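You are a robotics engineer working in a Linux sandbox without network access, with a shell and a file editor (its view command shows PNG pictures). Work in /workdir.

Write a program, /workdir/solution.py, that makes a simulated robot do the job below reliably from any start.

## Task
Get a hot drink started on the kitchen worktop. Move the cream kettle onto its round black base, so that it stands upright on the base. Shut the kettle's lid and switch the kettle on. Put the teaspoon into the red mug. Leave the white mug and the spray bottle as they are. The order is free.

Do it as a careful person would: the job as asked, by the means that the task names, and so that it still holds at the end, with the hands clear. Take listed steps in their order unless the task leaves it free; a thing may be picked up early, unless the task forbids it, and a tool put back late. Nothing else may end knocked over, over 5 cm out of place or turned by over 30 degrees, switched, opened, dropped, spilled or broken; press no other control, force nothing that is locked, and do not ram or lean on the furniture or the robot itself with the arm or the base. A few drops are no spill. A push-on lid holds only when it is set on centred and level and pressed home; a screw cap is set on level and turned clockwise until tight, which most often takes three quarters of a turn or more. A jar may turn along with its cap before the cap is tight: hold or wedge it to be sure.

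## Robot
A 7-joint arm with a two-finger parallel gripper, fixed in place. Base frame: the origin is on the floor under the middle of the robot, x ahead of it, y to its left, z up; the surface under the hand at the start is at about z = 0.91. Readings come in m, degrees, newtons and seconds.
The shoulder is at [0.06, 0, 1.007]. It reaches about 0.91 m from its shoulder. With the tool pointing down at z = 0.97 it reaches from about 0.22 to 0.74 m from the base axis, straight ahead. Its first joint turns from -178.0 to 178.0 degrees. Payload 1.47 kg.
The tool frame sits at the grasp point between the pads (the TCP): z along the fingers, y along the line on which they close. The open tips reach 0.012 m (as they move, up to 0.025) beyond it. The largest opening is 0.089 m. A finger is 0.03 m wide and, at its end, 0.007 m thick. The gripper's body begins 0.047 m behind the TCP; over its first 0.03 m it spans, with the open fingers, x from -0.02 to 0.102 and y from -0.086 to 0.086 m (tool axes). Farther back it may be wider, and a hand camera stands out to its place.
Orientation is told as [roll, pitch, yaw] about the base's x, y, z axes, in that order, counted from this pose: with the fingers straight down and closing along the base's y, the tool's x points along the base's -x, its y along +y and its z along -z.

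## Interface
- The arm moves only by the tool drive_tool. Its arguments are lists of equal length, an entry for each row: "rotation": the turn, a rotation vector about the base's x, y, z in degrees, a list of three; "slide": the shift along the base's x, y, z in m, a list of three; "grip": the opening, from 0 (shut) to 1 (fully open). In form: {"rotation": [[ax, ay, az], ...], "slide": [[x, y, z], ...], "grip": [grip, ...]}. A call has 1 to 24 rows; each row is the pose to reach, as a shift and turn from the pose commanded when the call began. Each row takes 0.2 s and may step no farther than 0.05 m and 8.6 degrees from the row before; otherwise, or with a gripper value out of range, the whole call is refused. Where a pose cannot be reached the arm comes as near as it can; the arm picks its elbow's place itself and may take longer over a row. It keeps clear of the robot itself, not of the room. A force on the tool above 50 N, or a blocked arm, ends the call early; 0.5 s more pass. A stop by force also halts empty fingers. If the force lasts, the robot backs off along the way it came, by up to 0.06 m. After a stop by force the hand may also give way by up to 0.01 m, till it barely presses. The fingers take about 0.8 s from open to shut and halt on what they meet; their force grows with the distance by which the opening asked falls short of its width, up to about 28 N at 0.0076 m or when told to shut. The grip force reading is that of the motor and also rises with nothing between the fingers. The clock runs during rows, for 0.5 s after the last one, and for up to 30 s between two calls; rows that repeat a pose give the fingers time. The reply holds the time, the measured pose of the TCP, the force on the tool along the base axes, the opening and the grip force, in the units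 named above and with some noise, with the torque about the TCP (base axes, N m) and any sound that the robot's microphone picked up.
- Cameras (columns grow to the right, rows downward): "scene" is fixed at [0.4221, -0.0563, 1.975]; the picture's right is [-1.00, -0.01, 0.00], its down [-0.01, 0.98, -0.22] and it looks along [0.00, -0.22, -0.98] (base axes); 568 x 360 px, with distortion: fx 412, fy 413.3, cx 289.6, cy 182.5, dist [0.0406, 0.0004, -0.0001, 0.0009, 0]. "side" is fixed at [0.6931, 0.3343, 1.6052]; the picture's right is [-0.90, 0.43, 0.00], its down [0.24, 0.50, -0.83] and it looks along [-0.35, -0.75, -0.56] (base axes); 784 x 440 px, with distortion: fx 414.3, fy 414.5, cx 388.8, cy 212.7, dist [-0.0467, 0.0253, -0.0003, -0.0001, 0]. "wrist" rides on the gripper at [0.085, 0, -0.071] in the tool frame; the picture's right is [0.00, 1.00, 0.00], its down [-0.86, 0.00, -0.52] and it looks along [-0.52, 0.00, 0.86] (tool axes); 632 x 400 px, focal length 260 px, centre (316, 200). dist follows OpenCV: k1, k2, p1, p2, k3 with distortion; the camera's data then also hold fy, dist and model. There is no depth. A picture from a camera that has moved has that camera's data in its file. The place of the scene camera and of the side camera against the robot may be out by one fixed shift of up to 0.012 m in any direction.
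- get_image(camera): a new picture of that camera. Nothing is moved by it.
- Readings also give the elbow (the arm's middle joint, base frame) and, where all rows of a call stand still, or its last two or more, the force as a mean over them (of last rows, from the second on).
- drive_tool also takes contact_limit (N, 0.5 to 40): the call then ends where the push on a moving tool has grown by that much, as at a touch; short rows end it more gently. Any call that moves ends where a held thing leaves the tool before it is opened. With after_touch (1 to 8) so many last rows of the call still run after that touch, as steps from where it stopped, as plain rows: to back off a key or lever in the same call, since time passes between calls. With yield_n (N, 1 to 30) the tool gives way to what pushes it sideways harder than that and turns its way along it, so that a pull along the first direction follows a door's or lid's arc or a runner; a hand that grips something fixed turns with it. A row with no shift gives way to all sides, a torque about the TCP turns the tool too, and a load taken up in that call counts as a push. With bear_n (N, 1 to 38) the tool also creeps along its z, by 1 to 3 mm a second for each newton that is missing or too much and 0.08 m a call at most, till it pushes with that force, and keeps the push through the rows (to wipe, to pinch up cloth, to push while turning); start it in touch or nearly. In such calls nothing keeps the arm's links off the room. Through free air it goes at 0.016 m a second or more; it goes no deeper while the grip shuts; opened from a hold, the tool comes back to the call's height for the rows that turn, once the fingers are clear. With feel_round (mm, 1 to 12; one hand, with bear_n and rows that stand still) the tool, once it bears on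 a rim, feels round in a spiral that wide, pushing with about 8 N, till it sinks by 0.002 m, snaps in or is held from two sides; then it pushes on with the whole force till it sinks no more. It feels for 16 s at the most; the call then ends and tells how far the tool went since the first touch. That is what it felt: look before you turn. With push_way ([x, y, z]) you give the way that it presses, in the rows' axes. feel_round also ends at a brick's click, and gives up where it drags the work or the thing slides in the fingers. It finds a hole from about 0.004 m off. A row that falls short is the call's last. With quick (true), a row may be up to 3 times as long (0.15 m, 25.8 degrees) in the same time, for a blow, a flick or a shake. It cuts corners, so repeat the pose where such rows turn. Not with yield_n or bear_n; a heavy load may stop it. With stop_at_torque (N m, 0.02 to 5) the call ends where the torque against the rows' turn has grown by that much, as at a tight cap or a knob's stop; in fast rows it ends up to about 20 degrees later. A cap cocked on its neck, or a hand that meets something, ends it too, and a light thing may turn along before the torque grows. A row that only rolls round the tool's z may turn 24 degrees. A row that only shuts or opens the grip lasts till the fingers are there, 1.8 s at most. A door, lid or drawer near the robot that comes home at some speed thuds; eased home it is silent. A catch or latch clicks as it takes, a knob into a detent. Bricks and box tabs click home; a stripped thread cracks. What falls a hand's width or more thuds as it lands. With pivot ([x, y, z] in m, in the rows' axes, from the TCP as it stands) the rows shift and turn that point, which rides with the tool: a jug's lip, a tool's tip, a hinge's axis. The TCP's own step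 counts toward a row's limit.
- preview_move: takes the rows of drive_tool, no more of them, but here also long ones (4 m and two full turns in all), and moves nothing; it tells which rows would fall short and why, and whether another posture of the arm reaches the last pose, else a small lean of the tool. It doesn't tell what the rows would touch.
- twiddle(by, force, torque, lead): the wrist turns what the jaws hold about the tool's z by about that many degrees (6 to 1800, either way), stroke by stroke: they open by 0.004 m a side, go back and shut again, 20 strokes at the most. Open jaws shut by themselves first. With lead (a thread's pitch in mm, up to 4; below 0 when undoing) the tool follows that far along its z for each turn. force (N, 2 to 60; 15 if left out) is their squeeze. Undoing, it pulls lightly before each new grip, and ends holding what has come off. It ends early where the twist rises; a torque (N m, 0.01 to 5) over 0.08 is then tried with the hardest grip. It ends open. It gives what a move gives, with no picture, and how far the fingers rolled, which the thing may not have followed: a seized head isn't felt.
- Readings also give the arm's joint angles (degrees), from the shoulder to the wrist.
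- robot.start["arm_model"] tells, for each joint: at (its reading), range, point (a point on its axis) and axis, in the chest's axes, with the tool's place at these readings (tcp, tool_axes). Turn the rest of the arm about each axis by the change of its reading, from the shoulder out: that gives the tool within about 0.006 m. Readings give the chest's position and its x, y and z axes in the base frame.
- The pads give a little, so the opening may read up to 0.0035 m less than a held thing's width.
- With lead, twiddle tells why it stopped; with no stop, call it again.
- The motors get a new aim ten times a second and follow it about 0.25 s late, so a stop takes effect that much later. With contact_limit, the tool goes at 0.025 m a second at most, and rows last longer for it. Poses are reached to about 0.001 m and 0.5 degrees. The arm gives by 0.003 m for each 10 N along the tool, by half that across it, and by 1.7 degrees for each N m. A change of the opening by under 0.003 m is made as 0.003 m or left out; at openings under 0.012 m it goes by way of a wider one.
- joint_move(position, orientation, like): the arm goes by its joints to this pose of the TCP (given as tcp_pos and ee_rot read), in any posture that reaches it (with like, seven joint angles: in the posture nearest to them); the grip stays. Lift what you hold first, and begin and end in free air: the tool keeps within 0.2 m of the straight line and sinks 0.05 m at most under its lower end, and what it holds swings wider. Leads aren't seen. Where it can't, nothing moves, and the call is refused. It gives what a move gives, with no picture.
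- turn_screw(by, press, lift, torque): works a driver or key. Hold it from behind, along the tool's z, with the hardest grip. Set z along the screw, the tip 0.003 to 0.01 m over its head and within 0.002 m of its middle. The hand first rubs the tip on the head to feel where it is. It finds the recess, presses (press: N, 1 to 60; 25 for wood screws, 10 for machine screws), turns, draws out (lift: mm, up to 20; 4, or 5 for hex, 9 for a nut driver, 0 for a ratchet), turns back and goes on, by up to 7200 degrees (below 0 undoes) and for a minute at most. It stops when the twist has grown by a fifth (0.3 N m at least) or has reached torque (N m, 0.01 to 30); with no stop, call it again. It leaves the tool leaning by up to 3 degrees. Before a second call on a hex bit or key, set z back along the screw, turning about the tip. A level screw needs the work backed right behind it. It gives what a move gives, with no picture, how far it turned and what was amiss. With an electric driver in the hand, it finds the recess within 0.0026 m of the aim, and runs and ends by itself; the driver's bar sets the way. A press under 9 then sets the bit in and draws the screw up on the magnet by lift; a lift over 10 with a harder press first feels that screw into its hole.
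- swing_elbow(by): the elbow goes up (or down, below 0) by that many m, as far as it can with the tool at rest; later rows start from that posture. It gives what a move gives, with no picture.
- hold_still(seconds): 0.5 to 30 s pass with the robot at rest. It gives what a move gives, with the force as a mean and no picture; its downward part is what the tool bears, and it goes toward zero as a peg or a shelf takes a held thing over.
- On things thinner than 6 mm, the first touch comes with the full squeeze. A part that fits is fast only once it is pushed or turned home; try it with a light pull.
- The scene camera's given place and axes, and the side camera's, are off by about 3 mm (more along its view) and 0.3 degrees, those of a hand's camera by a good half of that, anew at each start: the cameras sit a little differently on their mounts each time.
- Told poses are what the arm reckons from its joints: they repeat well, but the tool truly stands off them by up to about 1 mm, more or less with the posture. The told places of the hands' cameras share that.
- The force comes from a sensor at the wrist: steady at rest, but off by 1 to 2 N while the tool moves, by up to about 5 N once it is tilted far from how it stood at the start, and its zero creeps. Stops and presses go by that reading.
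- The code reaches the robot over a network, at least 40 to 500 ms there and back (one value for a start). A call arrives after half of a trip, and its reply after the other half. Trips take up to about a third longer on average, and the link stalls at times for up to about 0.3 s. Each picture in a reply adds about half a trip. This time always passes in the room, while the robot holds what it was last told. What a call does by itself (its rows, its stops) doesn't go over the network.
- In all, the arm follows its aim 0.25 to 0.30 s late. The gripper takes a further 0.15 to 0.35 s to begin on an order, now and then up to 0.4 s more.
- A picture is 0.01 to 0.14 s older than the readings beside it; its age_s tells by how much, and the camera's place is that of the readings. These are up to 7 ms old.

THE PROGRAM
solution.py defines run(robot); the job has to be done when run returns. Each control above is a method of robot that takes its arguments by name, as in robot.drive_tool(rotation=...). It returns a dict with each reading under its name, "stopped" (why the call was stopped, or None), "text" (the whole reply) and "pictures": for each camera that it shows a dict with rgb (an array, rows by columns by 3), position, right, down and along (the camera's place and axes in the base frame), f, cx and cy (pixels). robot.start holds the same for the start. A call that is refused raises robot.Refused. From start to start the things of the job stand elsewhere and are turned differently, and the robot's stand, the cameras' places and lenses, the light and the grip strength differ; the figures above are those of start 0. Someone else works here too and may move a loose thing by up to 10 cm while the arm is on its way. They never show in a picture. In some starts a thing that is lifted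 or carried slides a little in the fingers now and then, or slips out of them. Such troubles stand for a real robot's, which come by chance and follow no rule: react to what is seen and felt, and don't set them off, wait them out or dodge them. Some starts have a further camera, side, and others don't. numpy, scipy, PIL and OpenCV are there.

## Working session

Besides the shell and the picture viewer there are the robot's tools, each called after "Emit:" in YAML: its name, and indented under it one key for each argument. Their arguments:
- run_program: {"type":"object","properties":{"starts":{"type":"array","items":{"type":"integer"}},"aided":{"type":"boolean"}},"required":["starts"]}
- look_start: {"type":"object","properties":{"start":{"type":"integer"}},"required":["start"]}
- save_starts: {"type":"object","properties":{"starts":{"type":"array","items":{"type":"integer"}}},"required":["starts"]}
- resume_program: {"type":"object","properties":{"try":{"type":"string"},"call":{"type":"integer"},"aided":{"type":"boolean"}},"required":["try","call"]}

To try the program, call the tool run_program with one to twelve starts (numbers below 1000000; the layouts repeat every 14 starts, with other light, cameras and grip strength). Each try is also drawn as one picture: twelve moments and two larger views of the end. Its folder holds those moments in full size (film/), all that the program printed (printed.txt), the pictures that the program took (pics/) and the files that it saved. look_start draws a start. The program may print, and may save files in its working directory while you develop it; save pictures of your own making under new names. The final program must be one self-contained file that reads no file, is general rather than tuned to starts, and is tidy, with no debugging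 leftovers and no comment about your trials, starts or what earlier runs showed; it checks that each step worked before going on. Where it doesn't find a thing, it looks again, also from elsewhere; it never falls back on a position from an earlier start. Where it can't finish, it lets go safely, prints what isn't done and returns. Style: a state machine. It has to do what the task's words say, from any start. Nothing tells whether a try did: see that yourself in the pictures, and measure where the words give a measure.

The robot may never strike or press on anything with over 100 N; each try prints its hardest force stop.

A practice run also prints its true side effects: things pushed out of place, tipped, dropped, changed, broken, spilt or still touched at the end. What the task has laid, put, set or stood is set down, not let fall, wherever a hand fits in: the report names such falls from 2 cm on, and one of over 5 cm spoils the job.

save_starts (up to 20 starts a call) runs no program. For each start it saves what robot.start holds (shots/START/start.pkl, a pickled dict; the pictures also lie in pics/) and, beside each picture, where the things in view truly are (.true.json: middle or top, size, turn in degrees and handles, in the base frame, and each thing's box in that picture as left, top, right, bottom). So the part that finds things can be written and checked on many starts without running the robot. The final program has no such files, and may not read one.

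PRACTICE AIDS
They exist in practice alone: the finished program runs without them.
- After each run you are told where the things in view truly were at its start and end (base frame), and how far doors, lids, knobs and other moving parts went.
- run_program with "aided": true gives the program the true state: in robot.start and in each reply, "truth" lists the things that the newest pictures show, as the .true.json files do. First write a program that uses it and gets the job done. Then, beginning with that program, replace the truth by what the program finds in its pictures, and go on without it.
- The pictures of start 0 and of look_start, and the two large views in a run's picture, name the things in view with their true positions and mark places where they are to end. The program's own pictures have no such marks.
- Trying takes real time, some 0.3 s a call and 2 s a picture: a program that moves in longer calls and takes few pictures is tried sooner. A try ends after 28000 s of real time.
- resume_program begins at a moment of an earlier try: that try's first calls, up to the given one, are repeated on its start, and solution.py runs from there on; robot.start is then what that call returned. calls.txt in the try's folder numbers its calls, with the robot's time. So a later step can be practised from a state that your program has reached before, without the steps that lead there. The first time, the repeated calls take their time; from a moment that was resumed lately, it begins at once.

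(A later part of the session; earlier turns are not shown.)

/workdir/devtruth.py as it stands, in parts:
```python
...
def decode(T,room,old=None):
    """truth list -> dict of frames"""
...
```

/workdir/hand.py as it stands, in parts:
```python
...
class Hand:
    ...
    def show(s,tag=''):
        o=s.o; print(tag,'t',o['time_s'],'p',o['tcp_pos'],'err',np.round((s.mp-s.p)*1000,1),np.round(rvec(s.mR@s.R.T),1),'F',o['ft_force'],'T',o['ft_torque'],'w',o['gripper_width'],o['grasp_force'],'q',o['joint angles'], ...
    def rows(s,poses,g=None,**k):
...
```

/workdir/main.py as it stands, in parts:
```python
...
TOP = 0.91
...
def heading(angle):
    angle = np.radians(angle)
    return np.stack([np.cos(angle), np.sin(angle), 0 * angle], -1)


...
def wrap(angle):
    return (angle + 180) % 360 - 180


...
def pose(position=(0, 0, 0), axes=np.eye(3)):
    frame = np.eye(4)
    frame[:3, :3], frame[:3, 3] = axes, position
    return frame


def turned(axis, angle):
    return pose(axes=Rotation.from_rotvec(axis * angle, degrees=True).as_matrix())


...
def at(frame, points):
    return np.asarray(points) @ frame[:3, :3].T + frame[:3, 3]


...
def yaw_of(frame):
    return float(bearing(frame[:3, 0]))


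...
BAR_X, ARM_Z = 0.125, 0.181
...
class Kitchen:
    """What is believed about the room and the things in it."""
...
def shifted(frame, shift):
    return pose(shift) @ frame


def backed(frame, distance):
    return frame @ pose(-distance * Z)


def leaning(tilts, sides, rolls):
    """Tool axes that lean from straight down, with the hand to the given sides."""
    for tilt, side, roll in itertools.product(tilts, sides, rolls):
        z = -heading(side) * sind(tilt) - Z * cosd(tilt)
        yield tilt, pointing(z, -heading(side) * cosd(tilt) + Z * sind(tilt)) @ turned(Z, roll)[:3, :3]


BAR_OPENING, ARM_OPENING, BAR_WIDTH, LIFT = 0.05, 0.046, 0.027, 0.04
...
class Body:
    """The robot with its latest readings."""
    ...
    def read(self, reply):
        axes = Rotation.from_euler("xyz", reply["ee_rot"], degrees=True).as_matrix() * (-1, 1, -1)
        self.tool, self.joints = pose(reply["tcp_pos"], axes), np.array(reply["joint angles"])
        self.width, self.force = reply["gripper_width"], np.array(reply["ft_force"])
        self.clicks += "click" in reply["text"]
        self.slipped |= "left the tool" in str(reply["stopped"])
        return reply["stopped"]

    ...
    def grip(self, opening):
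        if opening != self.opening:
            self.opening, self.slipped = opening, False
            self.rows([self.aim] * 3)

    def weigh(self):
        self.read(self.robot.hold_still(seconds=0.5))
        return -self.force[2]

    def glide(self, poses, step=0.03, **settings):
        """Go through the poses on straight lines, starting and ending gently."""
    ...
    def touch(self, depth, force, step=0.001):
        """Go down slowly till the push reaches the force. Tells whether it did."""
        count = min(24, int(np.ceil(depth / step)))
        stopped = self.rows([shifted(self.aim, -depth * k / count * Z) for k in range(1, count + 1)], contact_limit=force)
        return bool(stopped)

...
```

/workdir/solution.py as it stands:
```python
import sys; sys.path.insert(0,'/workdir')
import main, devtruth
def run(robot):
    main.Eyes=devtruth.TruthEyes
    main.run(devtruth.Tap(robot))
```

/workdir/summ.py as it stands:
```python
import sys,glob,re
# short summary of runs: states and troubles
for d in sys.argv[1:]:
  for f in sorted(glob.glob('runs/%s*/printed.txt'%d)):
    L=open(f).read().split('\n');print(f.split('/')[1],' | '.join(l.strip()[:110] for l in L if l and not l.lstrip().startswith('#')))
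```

Emit:
run_program:
  starts: [9,10,11,12,13,14]
  aided: true

```text
start 9: the program ran to its end; ended at 198 s after 125 calls; force stops 0; side effects: none; picture: runs/022_start9/film.png
truly, at the start (base frame, m): kettle middle [0.544, -0.376, 1.008], turned -135.0 degrees; kettle base top [0.369, -0.572, 0.927], turned -171.0 degrees; kettle lid middle [0.529, -0.391, 1.166], turned to 81.9 degrees (shut 0.0, open 82.0); kettle switch middle [0.458, -0.324, 0.932], turned to -0.0 degrees (shut 0.0, open 14.0); teaspoon middle [0.616, -0.03, 0.917], turned -59.0 degrees; mug middle [0.677, -0.209, 0.957], turned -130.0 degrees
truly, at the end (base frame, m): kettle middle [0.338, -0.589, 1.024], turned -149.0 degrees; kettle lid middle [0.362, -0.575, 1.125], turned to -0.0 degrees (shut 0.0, open 82.0); kettle switch middle [0.269, -0.519, 0.939], turned to 14.0 degrees (shut 0.0, open 14.0); teaspoon middle [0.707, -0.185, 0.98], turned -153.0 degrees; mug middle [0.677, -0.209, 0.957], turned -130.0 degrees; kettle base middle [0.369, -0.572, 0.921], turned -171.0 degrees; tea bag middle [0.354, -0.17, 0.915]; top drawer middle [0.388, -0.357, 0.787], slid to 0.0 (shut 0.0, open 0.475); second socket switch middle [0.646, -0.596, 1.167], turned to 7.0 degrees (shut -7.0, open 7.0); mug middle [0.495, -0.184, 0.957], turned -95.0 degrees
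truly, parts that move: kettle lid turns from 0 (shut) to 82 (open) degrees: 81.9 at the start, -0 to 81.9 on the way, -0 at the end; kettle switch turns from 0 (shut) to 14 (open) degrees: -0 at the start, -0 to 14 on the way, 14 at the end; spray bottle trigger turns from 0 (shut) to 20 (open) degrees: -0 at the start, -0 to -0 on the way, -0 at the end; socket switch turns from -7 (shut) to 7 (open) degrees: -7 at the start, -7 to -7 on the way, -7 at the end; second socket switch turns from -7 (shut) to 7 (open) degrees: 7 at the start, 7 to 7 on the way, 7 at the end; top drawer slides from 0 (shut) to 475 (open) mm: 0 at the start, 0 to 0 on the way, 0 at the end; second drawer slides from 0 (shut) to 475 (open) mm: 0 at the start, 0 to 0 on the way, 0 at the end; microwave door turns from 0 (shut) to 100 (open) degrees: 0 at the start, 0 to 0 on the way, 0 at the end
find room
layout (np.float64(0.0), 9)
survey
decide
tip lid
press lid
decide
lift kettle
carry kettle
   MOVED kettle 0.293
set kettle down
inspect kettle
decide
take spoon
put spoon
   MOVED spoon 0.179
inspect mug
decide
press switch
inspect kettle
decide
finish

start 10: the program ran to its end; ended at 179 s after 127 calls; force stops 0; side effects: none; picture: runs/022_start10/film.png
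truly, at the start (base frame, m): kettle middle [0.417, -0.616, 1.008], turned 144.0 degrees; kettle base top [0.134, -0.46, 0.927], turned 46.0 degrees; kettle lid middle [0.4, -0.604, 1.166], turned to 81.9 degrees (shut 0.0, open 82.0); kettle switch middle [0.455, -0.524, 0.932], turned to -0.0 degrees (shut 0.0, open 14.0); teaspoon middle [0.359, -0.142, 0.917], turned 41.0 degrees; mug middle [0.538, -0.057, 0.957], turned -50.0 degrees; kettle base middle [0.134, -0.46, 0.921], turned 46.0 degrees
truly, at the end (base frame, m): kettle middle [0.123, -0.43, 1.024], turned 115.0 degrees; kettle lid middle [0.134, -0.455, 1.125], turned to -0.0 degrees (shut 0.0, open 82.0); kettle switch middle [0.2, -0.368, 0.939], turned to 14.0 degrees (shut 0.0, open 14.0); teaspoon middle [0.538, -0.06, 0.98], turned 120.0 degrees; mug middle [0.538, -0.057, 0.957], turned -50.0 degrees; tea bag middle [0.284, -0.241, 0.915]; mug middle [0.424, -0.254, 0.957], turned -95.0 degrees; kettle base middle [0.134, -0.46, 0.921], turned 46.0 degrees; top drawer middle [0.317, -0.428, 0.787], slid to 0.0 (shut 0.0, open 0.475); spray bottle trigger middle [0.705, -0.37, 1.135], turned to -0.0 degrees (shut 0.0, open 20.0)
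truly, parts that move: kettle lid turns from 0 (shut) to 82 (open) degrees: 81.9 at the start, -0 to 81.9 on the way, -0 at the end; kettle switch turns from 0 (shut) to 14 (open) degrees: -0 at the start, -0 to 14 on the way, 14 at the end; spray bottle trigger turns from 0 (shut) to 20 (open) degrees: -0 at the start, -0 to -0 on the way, -0 at the end; socket switch turns from -7 (shut) to 7 (open) degrees: -7 at the start, -7 to -7 on the way, -7 at the end; second socket switch turns from -7 (shut) to 7 (open) degrees: 7 at the start, 7 to 7 on the way, 7 at the end; top drawer slides from 0 (shut) to 475 (open) mm: 0 at the start, 0 to 0 on the way, 0 at the end; second drawer slides from 0 (shut) to 475 (open) mm: 0 at the start, 0 to 0 on the way, 0 at the end
find room
layout (np.float64(0.0), 10)
survey
decide
tip lid
press lid
decide
lift kettle
carry kettle
   MOVED kettle 0.352
set kettle down
inspect kettle
decide
take spoon
put spoon
   MOVED spoon 0.195
inspect mug
decide
press switch
inspect kettle
decide
finish

start 11: the program ran to its end; ended at 402 s after 264 calls; force stops 0; side effects: none; picture: runs/022_start11/film.png
truly, at the start (base frame, m): kettle middle [0.235, -0.82, 1.008], turned -167.0 degrees; kettle base top [0.077, -0.548, 0.927], turned -169.0 degrees; kettle lid middle [0.214, -0.826, 1.166], turned to 81.9 degrees (shut 0.0, open 82.0); kettle switch middle [0.189, -0.732, 0.932], turned to -0.0 degrees (shut 0.0, open 14.0); teaspoon middle [0.596, -0.342, 0.917], turned 78.0 degrees; mug middle [0.626, -0.577, 0.957], turned 155.0 degrees; microwave door middle [-0.324, -0.458, 0.993], turned to 0.0 degrees (shut 0.0, open 100.0)
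truly, at the end (base frame, m): kettle middle [0.043, -0.546, 1.024], turned 176.0 degrees; kettle lid middle [0.071, -0.549, 1.125], turned to -0.0 degrees (shut 0.0, open 82.0); kettle switch middle [0.027, -0.449, 0.939], turned to 14.0 degrees (shut 0.0, open 14.0); teaspoon middle [0.569, -0.414, 0.917], turned 70.0 degrees; mug middle [0.63, -0.586, 0.957], turned 146.0 degrees; kettle base middle [0.077, -0.55, 0.921], turned -168.0 degrees; microwave door middle [-0.324, -0.458, 0.993], turned to 0.0 degrees (shut 0.0, open 100.0)
truly, parts that move: kettle lid turns from 0 (shut) to 82 (open) degrees: 81.9 at the start, -0 to 81.9 on the way, -0 at the end; kettle switch turns from 0 (shut) to 14 (open) degrees: -0 at the start, -0 to 14 on the way, 14 at the end; microwave door turns from 0 (shut) to 100 (open) degrees: 0 at the start, 0 to 0 on the way, 0 at the end; spray bottle trigger turns from 0 (shut) to 20 (open) degrees: -0 at the start, -0 to -0 on the way, -0 at the end; socket switch turns from -7 (shut) to 7 (open) degrees: -7 at the start, -7 to -7 on the way, -7 at the end; second socket switch turns from -7 (shut) to 7 (open) degrees: 7 at the start, 7 to 7 on the way, 7 at the end; top drawer slides from 0 (shut) to 475 (open) mm: 0 at the start, 0 to 0 on the way, 0 at the end; tap spout turns from 0 (shut) to 60 (open) degrees: 0 at the start, 0 to 0 on the way, 0 at the end
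find room
layout (np.float64(0.0), 11)
survey
decide
tip lid
press lid
decide
lift kettle
carry kettle
   MOVED kettle 0.013
   MOVED kettle 0.299
set kettle down
inspect kettle
   MOVED kettle 0.024
decide
take spoon
put spoon
   MOVED spoon 0.306
  trouble: a move was stopped in row 18: the force on the tool changed by as much as was asked; the commanded pose now lies on the row's line, as far along as the tool got
recover
put back
let go
recover
survey
   MOVED spoon 0.244
   MOVED red mug 0.012
decide
lift kettle
  trouble: a move was stopped in row 7: the force on the tool changed by as much as was asked; the commanded pose now lies on the row's line, as far along as the tool got
recover
survey
decide
take spoon
  trouble: no free way for the arm
recover
survey
decide
lift kettle
carry kettle
   MOVED kettle 0.01
   MOVED kettle 0.018
set kettle down
inspect kettle
decide
take spoon
  trouble: no free way for the arm
recover
survey
decide
take spoon
  trouble: no free way for the arm
recover
survey
decide
take spoon
  trouble: no free way for the arm
recover
survey
decide
press switch
inspect kettle
decide
finish
not done: put the teaspoon into the red mug

start 12: the program ran to its end; ended at 184 s after 130 calls; force stops 0; side effects: none; picture: runs/022_start12/film.png
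truly, at the start (base frame, m): kettle middle [0.671, -0.484, 1.008], turned -119.0 degrees; kettle base top [0.427, -0.631, 0.927], turned -16.0 degrees; kettle lid middle [0.661, -0.503, 1.166], turned to 81.3 degrees (shut 0.0, open 82.0); kettle switch middle [0.575, -0.459, 0.932], turned to 0.0 degrees (shut 0.0, open 14.0); teaspoon middle [0.552, 0.055, 0.917], turned -176.0 degrees; mug middle [0.706, -0.102, 0.957], turned 9.0 degrees
truly, at the end (base frame, m): kettle middle [0.397, -0.65, 1.024], turned -148.0 degrees; kettle lid middle [0.421, -0.635, 1.125], turned to -0.0 degrees (shut 0.0, open 82.0); kettle switch middle [0.327, -0.581, 0.939], turned to 14.0 degrees (shut 0.0, open 14.0); teaspoon middle [0.708, -0.111, 0.98], turned 164.0 degrees; mug middle [0.706, -0.102, 0.957], turned 9.0 degrees; kettle base middle [0.426, -0.631, 0.921], turned -16.0 degrees; microwave door middle [-0.046, -0.694, 0.993], turned to 0.0 degrees (shut 0.0, open 100.0); second socket switch middle [0.682, -0.561, 1.167], turned to 7.0 degrees (shut -7.0, open 7.0)
truly, parts that move: kettle lid turns from 0 (shut) to 82 (open) degrees: 81.3 at the start, -0 to 81.3 on the way, -0 at the end; kettle switch turns from 0 (shut) to 14 (open) degrees: 0 at the start, 0 to 14 on the way, 14 at the end; spray bottle trigger turns from 0 (shut) to 20 (open) degrees: -0 at the start, -0 to -0 on the way, -0 at the end; top drawer slides from 0 (shut) to 475 (open) mm: 0 at the start, 0 to 0 on the way, 0 at the end; second drawer slides from 0 (shut) to 475 (open) mm: 0 at the start, 0 to 0 on the way, 0 at the end; second socket switch turns from -7 (shut) to 7 (open) degrees: 7 at the start, 7 to 7 on the way, 7 at the end; socket switch turns from -7 (shut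) to 7 (open) degrees: -6.9 at the start, -6.9 to -6.9 on the way, -6.9 at the end; microwave door turns from 0 (shut) to 100 (open) degrees: 0 at the start, 0 to 0 on the way, 0 at the end
find room
layout (np.float64(0.0), 12)
survey
decide
tip lid
press lid
decide
lift kettle
carry kettle
   MOVED kettle 0.314
set kettle down
inspect kettle
decide
take spoon
put spoon
   MOVED spoon 0.226
inspect mug
decide
press switch
inspect kettle
decide
finish

start 13: the program ran to its end; ended at 177 s after 122 calls; force stops 0; side effects: none; picture: runs/022_start13/film.png
truly, at the start (base frame, m): kettle middle [0.601, -0.412, 1.008], turned 147.0 degrees; kettle base top [0.37, -0.641, 0.927], turned 180.0 degrees; kettle lid middle [0.583, -0.4, 1.166], turned to 81.9 degrees (shut 0.0, open 82.0); kettle switch middle [0.634, -0.318, 0.932], turned to -0.0 degrees (shut 0.0, open 14.0); teaspoon middle [0.544, 0.06, 0.917], turned -47.0 degrees; mug middle [0.639, -0.088, 0.957], turned -81.0 degrees; tea bag middle [0.354, -0.17, 0.915]; mug middle [0.495, -0.184, 0.957], turned -95.0 degrees
truly, at the end (base frame, m): kettle middle [0.346, -0.622, 1.024], turned 147.0 degrees; kettle lid middle [0.369, -0.638, 1.125], turned to -0.0 degrees (shut 0.0, open 82.0); kettle switch middle [0.378, -0.529, 0.939], turned to 14.0 degrees (shut 0.0, open 14.0); teaspoon middle [0.641, -0.05, 0.981], turned -107.0 degrees; mug middle [0.639, -0.088, 0.957], turned -81.0 degrees; mug middle [0.495, -0.184, 0.957], turned -95.0 degrees; kettle base middle [0.37, -0.641, 0.921], turned 180.0 degrees; spray bottle middle [0.75, -0.325, 1.045], turned -135.0 degrees; tea bag middle [0.354, -0.17, 0.915]; spray bottle trigger middle [0.776, -0.299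, 1.135], turned to -0.0 degrees (shut 0.0, open 20.0); top drawer middle [0.388, -0.357, 0.787], slid to 0.0 (shut 0.0, open 0.475)
truly, parts that move: kettle lid turns from 0 (shut) to 82 (open) degrees: 81.9 at the start, -0 to 81.9 on the way, -0 at the end; kettle switch turns from 0 (shut) to 14 (open) degrees: -0 at the start, -0 to 14 on the way, 14 at the end; spray bottle trigger turns from 0 (shut) to 20 (open) degrees: -0 at the start, -0 to -0 on the way, -0 at the end; socket switch turns from -7 (shut) to 7 (open) degrees: -7 at the start, -7 to -7 on the way, -7 at the end; second socket switch turns from -7 (shut) to 7 (open) degrees: 7 at the start, 7 to 7 on the way, 7 at the end; top drawer slides from 0 (shut) to 475 (open) mm: 0 at the start, 0 to 0 on the way, 0 at the end; second drawer slides from 0 (shut) to 475 (open) mm: 0 at the start, 0 to 0 on the way, 0 at the end; microwave door turns from 0 (shut) to 100 (open) degrees: 0 at the start, 0 to 0 on the way, 0 at the end
find room
layout (np.float64(0.0), 13)
survey
decide
tip lid
press lid
decide
lift kettle
carry kettle
   MOVED kettle 0.332
set kettle down
inspect kettle
decide
take spoon
put spoon
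   MOVED spoon 0.146
inspect mug
decide
press switch
inspect kettle
decide
finish

start 14: the program ran to its end; ended at 211 s after 123 calls; force stops 0; side effects: none; picture: runs/022_start14/film.png
truly, at the start (base frame, m): kettle middle [0.495, -0.493, 1.008], turned 148.0 degrees; kettle base top [0.298, -0.63, 0.927], turned -66.0 degrees; kettle lid middle [0.476, -0.482, 1.166], turned to 81.9 degrees (shut 0.0, open 82.0); kettle switch middle [0.526, -0.398, 0.932], turned to -0.0 degrees (shut 0.0, open 14.0); teaspoon middle [0.376, -0.107, 0.917], turned -165.0 degrees; mug middle [0.596, -0.154, 0.957], turned -46.0 degrees; mug middle [0.424, -0.254, 0.957], turned -95.0 degrees; tea bag middle [0.284, -0.241, 0.915]
truly, at the end (base frame, m): kettle middle [0.272, -0.612, 1.024], turned 148.0 degrees; kettle lid middle [0.295, -0.627, 1.125], turned to -0.0 degrees (shut 0.0, open 82.0); kettle switch middle [0.302, -0.518, 0.939], turned to 14.0 degrees (shut 0.0, open 14.0); teaspoon middle [0.603, -0.135, 0.98], turned -166.0 degrees; mug middle [0.596, -0.154, 0.957], turned -46.0 degrees; mug middle [0.424, -0.254, 0.957], turned -95.0 degrees; tea bag middle [0.284, -0.241, 0.915]; kettle base middle [0.298, -0.63, 0.921], turned -66.0 degrees; spray bottle trigger middle [0.705, -0.37, 1.135], turned to -0.0 degrees (shut 0.0, open 20.0); spray bottle middle [0.679, -0.396, 1.045], turned -135.0 degrees
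truly, parts that move: kettle lid turns from 0 (shut) to 82 (open) degrees: 81.9 at the start, -0 to 81.9 on the way, -0 at the end; kettle switch turns from 0 (shut) to 14 (open) degrees: -0 at the start, -0 to 14 on the way, 14 at the end; spray bottle trigger turns from 0 (shut) to 20 (open) degrees: -0 at the start, -0 to -0 on the way, -0 at the end; socket switch turns from -7 (shut) to 7 (open) degrees: -7 at the start, -7 to -7 on the way, -7 at the end; second socket switch turns from -7 (shut) to 7 (open) degrees: 7 at the start, 7 to 7 on the way, 7 at the end; microwave door turns from 0 (shut) to 100 (open) degrees: 0 at the start, 0 to 0 on the way, 0 at the end; tap spout turns from 0 (shut) to 60 (open) degrees: 0 at the start, 0 to 0 on the way, 0 at the end; tap lever turns from 0 (shut) to 40 (open) degrees: 0 at the start, 0 to 0 on the way, 0 at the end
find room
layout (np.float64(0.18141049190236416), 8)
   MOVED white mug 0.05
survey
decide
tip lid
   MOVED bottle 0.05
press lid
decide
lift kettle
carry kettle
   MOVED kettle 0.255
set kettle down
inspect kettle
decide
take spoon
put spoon
   MOVED spoon 0.229
inspect mug
decide
press switch
inspect kettle
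decide
finish
```

```bash
cd /workdir && sed 's/the force on the tool changed.*got/TOUCH/' runs/022_start11/log.txt | cut -c1-170 | sed -n 12,75p
```

```text
   #40 drive4 t60 p[0.264, -0.749, 1.188] F[3, 2, -1] w0.0000   K[0.266, -0.814]/0.91/0 l-0 s0
   #41 drive3 t62 p[0.264, -0.749, 1.188] F[3, 2, -1] w0.0495   K[0.266, -0.814]/0.91/0 l-0 s0
   #52 drive7 t79 p[0.143, -0.838, 1.046] F[2, 1, -1] w0.0495   K[0.266, -0.814]/0.91/0 l-0 s0
   #53 hold_ t80 p[0.143, -0.838, 1.046] F[2, 1, -1] w0.0495  
   #54 drive3 t82 p[0.143, -0.838, 1.046] F[3, 2, -1] w0.0243   K[0.264, -0.813]/0.909/1 l-0 s0
   #55 drive8 t86 p[0.143, -0.838, 1.086] F[2, 2, -15] w0.0285   K[0.257, -0.804]/0.928/6 l-0 s0
   #56 hold_ t87 p[0.143, -0.839, 1.086] F[2, 1, -15] w0.0285  
   #60 drive14 t94 p[0.048, -0.689, 1.085] F[2, 1, -14] w0.0309   K[0.164, -0.675]/0.916/9 l-0 s-0
   #61 drive14 t98 p[-0.048, -0.54, 1.087] F[0, 1, -11] w0.0279   K[0.069, -0.573]/0.929/5 l-0 s0
   #65 drive3 t101 p[-0.048, -0.54, 1.076] F[1, 2, -8] w0.0255   K[0.071, -0.577]/0.932/1 l-0 s0
   #66 drive22 t104 p[-0.049, -0.539, 1.074] F[2, 2, -6] w0.0252 stopped in row 10: TOUCH  K[0.07, -0.576]/0.932/1 l-0 s0
   #67 drive3 t107 p[-0.05, -0.538, 1.074] F[1, 1, -1] w0.0495   K[0.068, -0.57]/0.925/4 l-0 s0
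   #68 drive6 t109 p[-0.046, -0.488, 1.119] F[1, 1, -1] w0.0495   K[0.068, -0.57]/0.925/4 l-0 s0
   #69 drive3 t111 p[-0.047, -0.488, 1.119] F[1, 1, -1] w0.0888   K[0.068, -0.57]/0.925/4 l-0 s0
   #78 drive3 t123 p[0.163, -0.41, 1.219] F[0, 0, -1] w0.0303   K[0.068, -0.57]/0.925/4 l-0 s0
   #86 drive5 t135 p[0.592, -0.358, 0.951] F[0, 0, 0] w0.0303   K[0.068, -0.57]/0.925/4 l-0 s0
   #87 drive4 t137 p[0.592, -0.359, 0.942] F[0, -1, 0] w0.0303   K[0.068, -0.57]/0.925/4 l-0 s0 S[0.904, 0.941]/15
   #88 drive15 t139 p[0.592, -0.359, 0.94] F[0, 0, 1] w0.0303 stopped in row 6: TOUCH  K[0.068, -0.57]/0.925/4 l-0 s0 S[0.903, 0.949]/18
   #89 drive3 t141 p[0.593, -0.36, 0.945] F[1, -1, 6] w0.0045   K[0.068, -0.57]/0.925/4 l-0 s0 S[0.903, 0.939]/35
   #90 drive8 t143 p[0.592, -0.358, 0.986] F[0, 0, 0] w0.0036   K[0.068, -0.57]/0.925/4 l-0 s0 S[0.943, 0.975]/43
   #98 drive18 t158 p[0.645, -0.587, 1.011] F[3, 2, 0] w0.0027 stopped in row 18: TOUCH  K[0.068, -0.57]/0.925/4 l-0 s0 S[0.984, 1.126]/87
   #99 drive9 t163 p[0.648, -0.594, 1.126] F[3, 2, 0] w0.0027   K[0.068, -0.57]/0.925/4 l-0 s0 S[1.099, 1.241]/88
   #104 drive24 t176 p[0.594, -0.358, 0.95] F[0, 0, 1] w0.0024 stopped in row 21: TOUCH  K[0.068, -0.57]/0.925/4 l-0 s0 S[0.901, 0.951]/42
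   #105 drive3 t179 p[0.593, -0.359, 0.95] F[0, 0, 0] w0.0300   K[0.068, -0.57]/0.925/4 l-0 s0 S[0.906, 0.929]/18
   #106 drive6 t181 p[0.591, -0.365, 1.02] F[0, 0, 0] w0.0300   K[0.068, -0.57]/0.925/4 l-0 s0 S[0.906, 0.929]/18
   #107 drive3 t183 p[0.591, -0.365, 1.02] F[0, 0, 0] w0.0888   K[0.068, -0.57]/0.925/4 l-0 s0 S[0.906, 0.929]/18
   #123 drive3 t203 p[0.311, -0.393, 1.373] F[3, 2, 0] w0.0495   K[0.068, -0.57]/0.925/4 l-0 s0 S[0.906, 0.929]/18
   #132 drive7 t219 p[-0.055, -0.548, 1.061] F[1, 0, 0] w0.0495 stopped in row 7: TOUCH  K[0.068, -0.571]/0.925/4 l-0 s0 S[0.906, 0.929]/18
   #133 drive6 t223 p[-0.047, -0.496, 1.116] F[1, 0, -1] w0.0495   K[0.068, -0.571]/0.925/4 l-0 s0 S[0.906, 0.929]/18
   #134 drive3 t225 p[-0.047, -0.496, 1.116] F[1, 0, -1] w0.0888   K[0.068, -0.571]/0.925/4 l-0 s0 S[0.906, 0.929]/18
   #149 drive3 t244 p[0.236, -0.449, 1.309] F[4, 2, 1] w0.0297   K[0.068, -0.571]/0.925/4 l-0 s0 S[0.906, 0.929]/18
   #150 drive3 t246 p[0.236, -0.449, 1.309] F[4, 2, 1] w0.0888   K[0.068, -0.571]/0.925/4 l-0 s0 S[0.906, 0.929]/18
   #163 drive3 t260 p[0.384, -0.372, 1.387] F[2, 2, 0] w0.0495   K[0.068, -0.571]/0.925/4 l-0 s0 S[0.906, 0.929]/18
   #172 drive7 t274 p[-0.055, -0.55, 1.058] F[-1, 4, 1] w0.0501   K[0.067, -0.572]/0.925/4 l-0 s0 S[0.906, 0.929]/18
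   #173 hold_ t275 p[-0.055, -0.55, 1.058] F[0, 4, 1] w0.0495  
   #174 drive3 t277 p[-0.054, -0.55, 1.057] F[1, 1, 2] w0.0255   K[0.067, -0.573]/0.925/4 l-0 s0 S[0.906, 0.929]/18
   #175 drive8 t281 p[-0.055, -0.551, 1.096] F[0, 1, -14] w0.0345   K[0.058, -0.569]/0.924/13 l-0 s-0 S[0.906, 0.929]/18
   #176 hold_ t282 p[-0.055, -0.551, 1.096] F[1, 1, -14] w0.0348  
   #180 drive3 t286 p[-0.047, -0.53, 1.083] F[0, 0, -11] w0.0309   K[0.069, -0.555]/0.923/8 l-0 s0 S[0.906, 0.929]/18
   #184 drive3 t290 p[-0.047, -0.53, 1.069] F[0, 0, -9] w0.0267   K[0.072, -0.551]/0.924/3 l-0 s0 S[0.906, 0.929]/18
   #185 drive22 t294 p[-0.047, -0.53, 1.06] F[1, 0, -4] w0.0249 stopped in row 15: TOUCH  K[0.075, -0.548]/0.926/0 l-0 s0 S[0.906, 0.929]/18
   #186 drive3 t296 p[-0.048, -0.529, 1.06] F[-2, 1, 1] w0.0492   K[0.075, -0.548]/0.926/0 l-0 s0 S[0.906, 0.929]/18
   #187 drive6 t299 p[-0.04, -0.484, 1.11] F[1, 1, -1] w0.0495   K[0.075, -0.548]/0.926/0 l-0 s0 S[0.906, 0.929]/18
   #188 drive3 t301 p[-0.04, -0.484, 1.11] F[1, 0, -1] w0.0885   K[0.075, -0.548]/0.926/0 l-0 s0 S[0.906, 0.929]/18
   #195 drive3 t311 p[0.159, -0.428, 1.14] F[0, 0, -1] w0.0297   K[0.075, -0.548]/0.926/0 l-0 s0 S[0.906, 0.929]/18
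   #196 drive3 t313 p[0.159, -0.428, 1.14] F[0, 0, -1] w0.0888   K[0.075, -0.548]/0.926/0 l-0 s0 S[0.906, 0.929]/18
   #209 drive3 t327 p[0.344, -0.434, 1.36] F[3, 2, 0] w0.0300   K[0.075, -0.548]/0.926/0 l-0 s0 S[0.906, 0.929]/18
   #210 drive3 t330 p[0.344, -0.434, 1.36] F[3, 2, 1] w0.0888   K[0.075, -0.548]/0.926/0 l-0 s0 S[0.906, 0.929]/18
   #223 drive3 t345 p[0.394, -0.291, 1.343] F[2, 2, 0] w0.0300   K[0.075, -0.548]/0.926/0 l-0 s0 S[0.906, 0.929]/18
   #224 drive3 t348 p[0.395, -0.29, 1.343] F[2, 2, 0] w0.0888   K[0.075, -0.548]/0.926/0 l-0 s0 S[0.906, 0.929]/18
   #242 drive3 t368 p[0.451, -0.268, 1.372] F[2, 2, 0] w0.0000   K[0.075, -0.548]/0.926/0 l-0 s0 S[0.906, 0.929]/18
   #254 drive4 t384 p[0.026, -0.447, 0.993] F[2, 1, 0] w0.0000   K[0.075, -0.548]/0.926/0 l-0 s0 S[0.906, 0.929]/18
   #255 drive3 t386 p[0.025, -0.447, 0.986] F[1, 1, 0] w0.0000   K[0.075, -0.548]/0.926/0 l-0 s0 S[0.906, 0.929]/18
   #256 drive23 t391 p[0.025, -0.447, 0.969] F[1, 2, 1] w0.0000 stopped in row 23: TOUCH heard: click K[0.075, -0.548]/0.926/0 l-0 s14 S[0.906, 0.929]/18
   #257 drive8 t394 p[0.025, -0.446, 0.993] F[2, 1, 0] w0.0000   K[0.075, -0.548]/0.926/0 l-0 s14 S[0.906, 0.929]/18
   #258 drive4 t395 p[0.014, -0.424, 1.036] F[1, 1, 0] w0.0000   K[0.075, -0.548]/0.926/0 l-0 s14 S[0.906, 0.929]/18
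   #259 drive3 t398 p[0.014, -0.424, 1.036] F[2, 1, 0] w0.0888   K[0.075, -0.548]/0.926/0 l-0 s14 S[0.906, 0.929]/18
```

View /workdir/runs/022_start11/film.png

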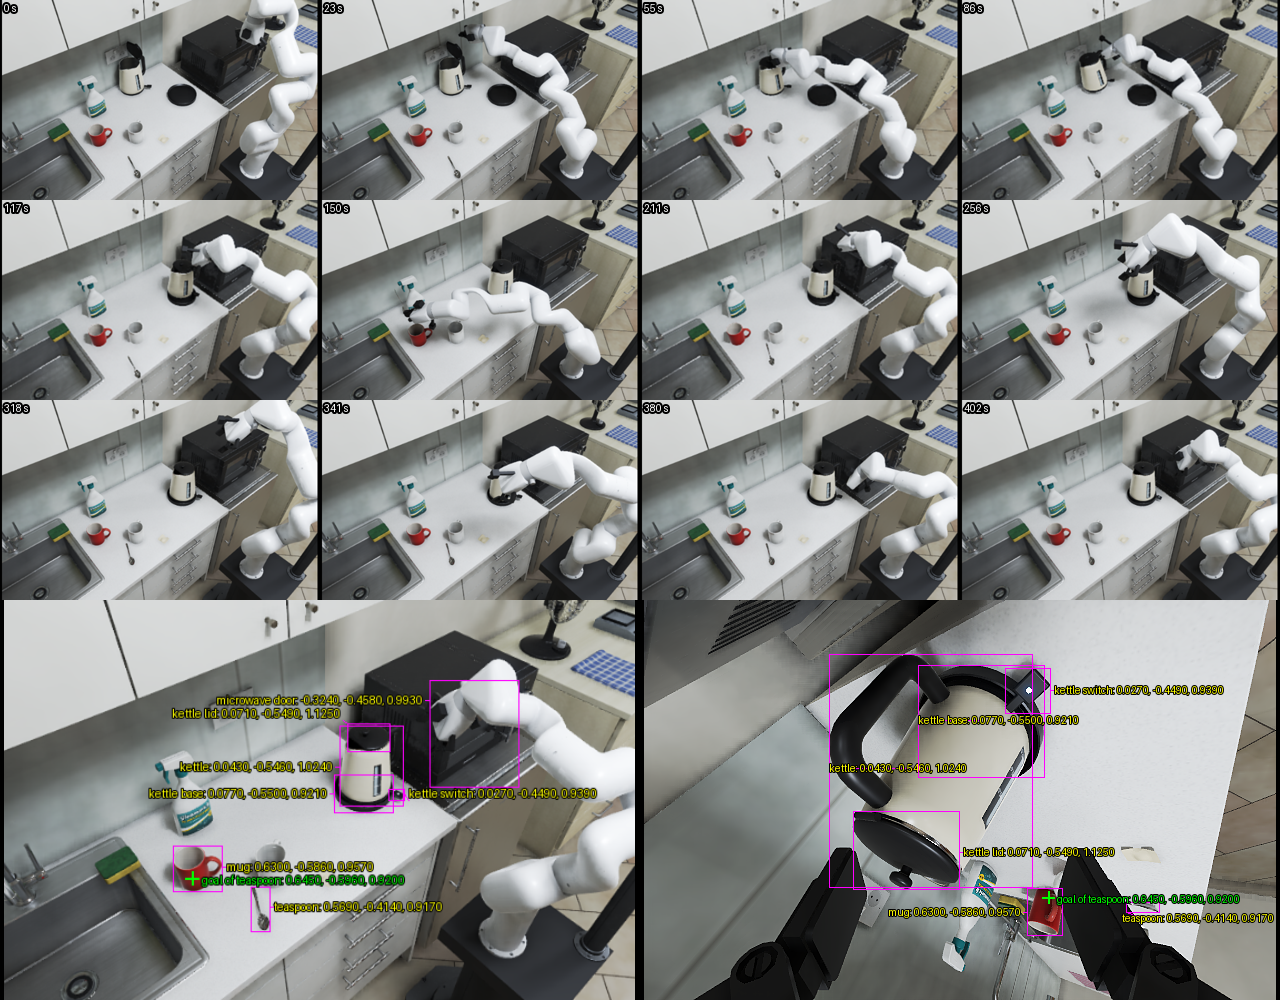

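```bash
cd /workdir && cat > t13.py <<'E'
import pickle,numpy as np,glob,cv2
from main import *
import devtruth
for r in sorted(glob.glob('runs/02[0-2]_*'),key=lambda s:int(s.split('start')[1])):
    o=[]
    for f in sorted(glob.glob(r+'/look*.pkl')):
        d=pickle.load(open(f,'rb'))
        if d['label']=='base':
            t=[t for t in d['truth'] if t['name']=='kettle'][0];h=d['extra']['held'][1]
            c=np.array(t['centre'])-0.0316*heading(t['yaw']);e=at(np.linalg.inv(h),c)
            o+=['%s: p%d w%.1f tilt%d dyaw%d e(%.0f %.0f) foot%.0f'%(f[-6:-4],round(-np.degrees(np.arcsin(d['tool'][2,2]))),d['width']*1e3,t['tilt'],wrap(t['yaw']-yaw_of(h)),e[0]*1e3,e[1]*1e3,t['foot_top_z'][0]*1e3-910)]
    print(r[5:],' | '.join(o))
E
python3 t13.py
cat > vlib.py <<'E'
import pickle,numpy as np,glob,cv2
RUNS={int(r.split('start')[1]):r for r in sorted(glob.glob('/workdir/runs/02[0-2]_*'))}
def load(f):
    d=pickle.load(open(f,'rb'))
    for p in d['pictures'].values(): p['rgb']=cv2.imdecode(p['rgb'],1)[...,::-1].copy()
    d['file']=f;return d
def looks(run,label='any'):
    r=RUNS[run] if isinstance(run,int) else run
    for f in sorted(glob.glob(r+'/look*.pkl')):
        if label=='any' or pickle.load(open(f,'rb'))['label']==label: yield load(f)
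def sheet(ims,cols,w,out='/workdir/v/a.png'):
    h=int(w*400/632);ims=[cv2.resize(np.ascontiguousarray(i),(w,h),interpolation=cv2.INTER_AREA) for i in ims];ims=[i if i.ndim==3 else np.dstack([i]*3) for i in ims];ims+=[0*ims[0]]*(-len(ims)%cols)
    cv2.imwrite(out,np.vstack([np.hstack(ims[k:k+cols]) for k in range(0,len(ims),cols)])[...,::-1])
E
python3 -c "
from vlib import *
ims=[d['pictures']['wrist']['rgb'] for r in (1,2,4,11,12) for d in looks(r,'base')]
sheet(ims[:12],3,520)"
```

```text
020_start1 16: p48 w24.7 tilt1 dyaw0 e(2 -2) foot38 | 17: p48 w24.7 tilt1 dyaw0 e(1 -3) foot39
020_start2 09: p48 w26.1 tilt1 dyaw0 e(2 1) foot37 | 10: p49 w28.1 tilt3 dyaw0 e(3 -1) foot23
021_start3 20: p48 w25.5 tilt1 dyaw1 e(1 -2) foot38 | 21: p48 w27.6 tilt3 dyaw1 e(2 -3) foot29
021_start4 08: p48 w25.5 tilt1 dyaw0 e(3 -1) foot36 | 09: p49 w28.1 tilt3 dyaw0 e(3 -1) foot28
021_start5 11: p48 w25.6 tilt1 dyaw2 e(2 -5) foot35 | 12: p48 w25.6 tilt1 dyaw2 e(3 -5) foot34
021_start6 07: p48 w24.6 tilt1 dyaw-1 e(2 1) foot37 | 08: p48 w26.1 tilt1 dyaw-1 e(2 2) foot36
021_start7 20: p48 w31.9 tilt8 dyaw1 e(5 -2) foot9 | 21: p48 w29.6 tilt6 dyaw0 e(4 -2) foot16
021_start8 11: p48 w24.4 tilt1 dyaw0 e(2 -1) foot36 | 12: p48 w24.8 tilt1 dyaw1 e(1 -3) foot38
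022_start9 07: p48 w28.8 tilt4 dyaw2 e(4 -5) foot21 | 08: p48 w28.8 tilt4 dyaw1 e(5 -3) foot23
022_start10 07: p48 w23.9 tilt2 dyaw0 e(1 0) foot34 | 08: p48 w24.4 tilt1 dyaw0 e(1 1) foot38
022_start11 07: p43 w28.5 tilt6 dyaw3 e(6 -10) foot18 | 08: p42 w27.9 tilt5 dyaw-11 e(8 25) foot19 | 20: p48 w34.8 tilt13 dyaw2 e(10 -1) foot14 | 21: p48 w30.9 tilt8 dyaw0 e(7 5) foot13
022_start12 07: p49 w26.4 tilt1 dyaw0 e(4 1) foot32 | 08: p49 w28.0 tilt3 dyaw0 e(5 0) foot26
022_start13 07: p48 w24.0 tilt1 dyaw0 e(2 -2) foot35 | 08: p48 w24.9 tilt1 dyaw1 e(2 -2) foot38
022_start14 07: p48 w24.0 tilt1 dyaw0 e(1 -2) foot38 | 08: p48 w24.3 tilt1 dyaw0 e(2 -2) foot38
```

View /workdir/v/a.png

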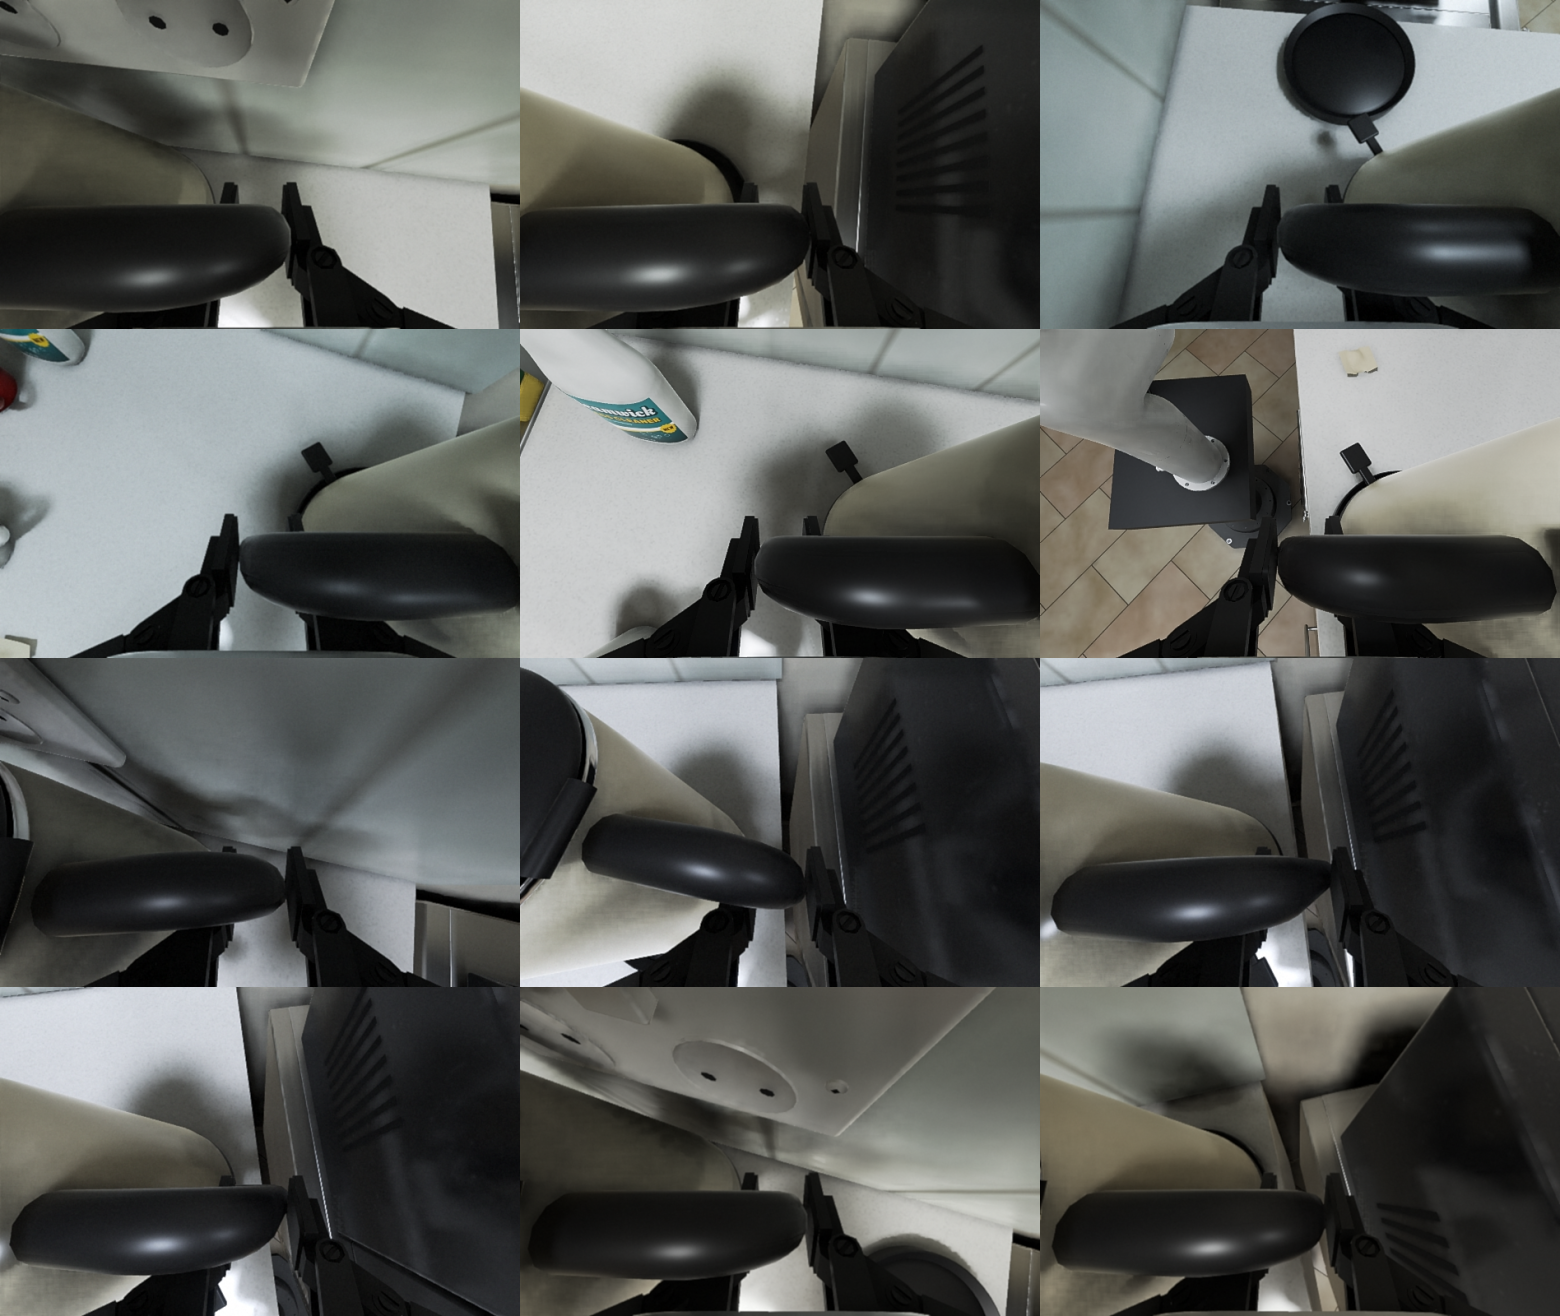

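```bash
cd /workdir && cat exp_grip.py; grep -n "hold_" runs/021_start7/log.txt | head -3;  sed 's/the force on the tool changed.*got/TOUCH/' runs/021_start7/log.txt | cut -c1-120 | grep -B3 -A3 hold_ | head -12; python3 -c "
import pickle,numpy as np
d=pickle.load(open('runs/021_start7/look19.pkl','rb'));print(d['label'],d['joints'],d['tool'].round(2))"
```

```text
import sys; sys.path.insert(0,'/workdir')
import main, devtruth, pickle
from main import *
def run(robot):
    tap=devtruth.Tap(robot,False);b=Body(tap);K=Kitchen();K.room=turned(Z,-45)@pose((.28,-.40,TOP));K.lid=0;P=b.planner
    K.places={'bottle':K.room@standing(.48,.6,-90,0),'white mug':K.room@standing(0.2,0.52,-50,0)@pose((-0.019,0,0))}
    def kt():
        t=[t for t in tap.truth if t['name']=='kettle'][0];return t
    def upd(): K.places['kettle']=devtruth.decode(tap.truth,K.room)['kettle'];K.places['kettle'][2,3]=TOP
    def rep(tag,k0):
        t=kt();c=at(np.linalg.inv(k0),t['centre']);h=at(np.linalg.inv(k0),t['handles'][0]);e=np.degrees(turn_between(want[0],b.tool))@k0[:3,:3]
        return '%s: w%.1f tilt%d yaw%+d h(%.0f %.0f %.0f) foot%.0f toolrot%s'%(tag,b.width*1000,t['tilt'],wrap(t['yaw']-yaw_of(k0)),*(h*1000),(t['foot_top_z'][0]-TOP)*1000,np.round(e[1],1))
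    want=[None]
    for pitch,z,skew,nose,deep in PARAMS:
        upd();k0=K.places['kettle'].copy()
        _,axes=next(leaning([90-pitch],[-(90-skew)],[0]));grip=pose((BAR_X,0,z),turned(Y,nose)[:3,:3]@axes)@pose(deep*Z);hold=k0@grip;want[0]=hold
        b.grip(BAR_OPENING);T=K.obstacles()
        opt=[Option([backed(hold,.08),backed(hold,.05),shifted(backed(hold,.05),.04*Z)])];legs=[Leg(T,BAR_OPENING)]+[Leg(T,BAR_OPENING,near=('kettle','handle','lid'))]*2
        if steps_needed(b.tool,backed(hold,.08),0.1,45)>1:
            p=P.plans(opt,legs,b.joints)[0];b.follow(P.route(b.joints,p.first,legs[0]))
        print('pitch',pitch,'z',z,'skew',skew,'nose',nose,'deep',deep)
        try:
            b.glide([backed(hold,.08)]);b.glide([hold],0.02,contact_limit=5)
        except Trouble: print('   blocked');b.glide([backed(b.tool,.06)]);continue
        b.grip(0);r=[rep('shut',k0)]
        up=shifted(hold,.04*Z);b.glide([up],.008);r+=[rep('up',k0)]
        b.glide([shifted(up,-.08*K.room[:3,0])],.02);b.glide([up],.02);r+=[rep('back',k0)]
        b.glide([shifted(hold,.016*Z)],.008);b.touch(.024,8);b.grip(BAR_OPENING);r+=[rep('open',k0)];b.glide([backed(b.tool,.08)])
        print('   '+'\n   '.join(r))
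PARAMS=[(20,.146,0,0,0),(20,.146,12,0,0),(20,.12,0,0,0),(20,.09,0,0,0),(35,.14,0,0,0),(35,.14,0,0,-.006),(48,.13,0,0,-.006),(48,.11,0,0,-.006),(20,.152,0,0,0),(5,.15,0,0,0)]
20:   #157 hold_ t148 p[0.44, -0.474, 1.042] F[-1, 1, 0] w0.0505  
23:   #160 hold_ t154 p[0.44, -0.475, 1.082] F[1, 0, -14] w0.0319  
   #147 drive4 t134 p[0.513, -0.352, 1.211] F[0, 0, 0] w0.0000   K[0.53, -0.389]/0.91/0 l-0 s0
   #148 drive3 t137 p[0.513, -0.352, 1.211] F[0, 0, 0] w0.0505   K[0.53, -0.389]/0.91/0 l-0 s0
   #156 drive7 t147 p[0.44, -0.474, 1.042] F[-1, 0, 0] w0.0505   K[0.53, -0.389]/0.91/0 l-0 s0
   #157 hold_ t148 p[0.44, -0.474, 1.042] F[-1, 1, 0] w0.0505  
   #158 drive3 t150 p[0.439, -0.474, 1.042] F[2, -2, 2] w0.0247   K[0.53, -0.389]/0.91/0 l-0 s0
   #159 drive8 t153 p[0.44, -0.475, 1.081] F[0, 0, -14] w0.0319   K[0.524, -0.391]/0.919/8 l-0 s0
   #160 hold_ t154 p[0.44, -0.475, 1.082] F[1, 0, -14] w0.0319  
   #164 drive14 t160 p[0.268, -0.527, 1.081] F[0, 0, -13] w0.0319   K[0.363, -0.454]/0.919/8 l-0 s-0
   #165 drive14 t163 p[0.096, -0.579, 1.082] F[1, 0, -13] w0.0296   K[0.201, -0.52]/0.926/6 l-0 s-0
   #169 drive3 t165 p[0.095, -0.579, 1.07] F[0, 0, -10] w0.0285   K[0.203, -0.52]/0.924/3 l-0 s0
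kettle [-86.  -14.   31.3 125.2  27.9  27.4 -28.2] [[ 0.53 -0.71  0.47  0.4 ]
 [-0.53 -0.71 -0.47 -0.44]
 [ 0.67 -0.   -0.74  1.1 ]
 [ 0.    0.    0.    1.  ]]
```

```bash
cd /workdir && cat > exp_grip.py <<'E'
import sys; sys.path.insert(0,'/workdir')
import main, devtruth, pickle
from main import *
def run(robot):
    tap=devtruth.Tap(robot,False);b=Body(tap);b.opening=BAR_OPENING;K=Kitchen();K.room=turned(Z,-45)@pose((.28,-.35,TOP))
    def kt(): return [t for t in tap.truth if t['name']=='kettle'][0]
    def ft(): b.weigh();return np.array(tap.last['ft_force']),np.array(tap.last['ft_torque'])
    def rep(tag,k0,e=None):
        t=kt();c=at(np.linalg.inv(k0),np.array(t['centre'])-0.0316*heading(t['yaw']));s=''
        if e is not None:
            f,q=ft();W=e[0][2]-f[2];q=q-e[1];com=at(np.linalg.inv(k0),b.tool[:3,3]+np.array([q[1],-q[0],0])/W);s=' W%.1f com(%.0f %.0f)'%(W,com[0]*1e3,com[1]*1e3)
        return '%s w%.1f t%d y%+d c(%.0f %.0f) f%.0f%s'%(tag,b.width*1000,t['tilt'],wrap(t['yaw']-yaw_of(k0)),c[0]*1e3,c[1]*1e3,(t['foot_top_z'][0]-TOP)*1000,s)
    for pitch,z,back in PARAMS:
        k0=devtruth.decode(tap.truth,K.room)['kettle'];k0[2,3]=TOP
        _,axes=next(leaning([90-pitch],[-90],[0]));hold=k0@backed(pose((BAR_X,0,z),axes),back)
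        try:
            b.glide([backed(hold,.06)]);b.glide([hold],0.02,contact_limit=6)
        except Trouble: print(pitch,z,back,'   blocked');b.glide([backed(b.tool,.06)]);continue
        e=ft();b.grip(0);r=[rep('shut',k0)];g=tap.last['grasp_force']
        up=shifted(hold,.06*Z)
        try:
            b.glide([up],.008);r+=[rep('up',k0,e)]
            b.glide([shifted(up,-.08*K.room[:3,0])],.02);b.glide([up],.02);r+=[rep('back',k0,e)]
            b.glide([shifted(hold,.01*Z)],.008);b.touch(.022,8)
        except Trouble as t: r+=[str(t)[:60]]
        b.grip(BAR_OPENING);r+=[rep('open',k0)];b.glide([backed(b.aim,.06)])
        print(pitch,z,back,'G%.1f'%g,' | '.join(r))
PARAMS=[(48,.1277,.005),(48,.133,.005),(48,.138,.005),(52,.124,.006),(52,.131,.006),(48,.133,.009),(48,.133,.001),(42,.137,.005),(42,.142,.005),(35,.143,.003),(20,.148,0),(48,.1277,.005)]
E
cp exp_grip.py solution.py
```

```text
(no output)
```

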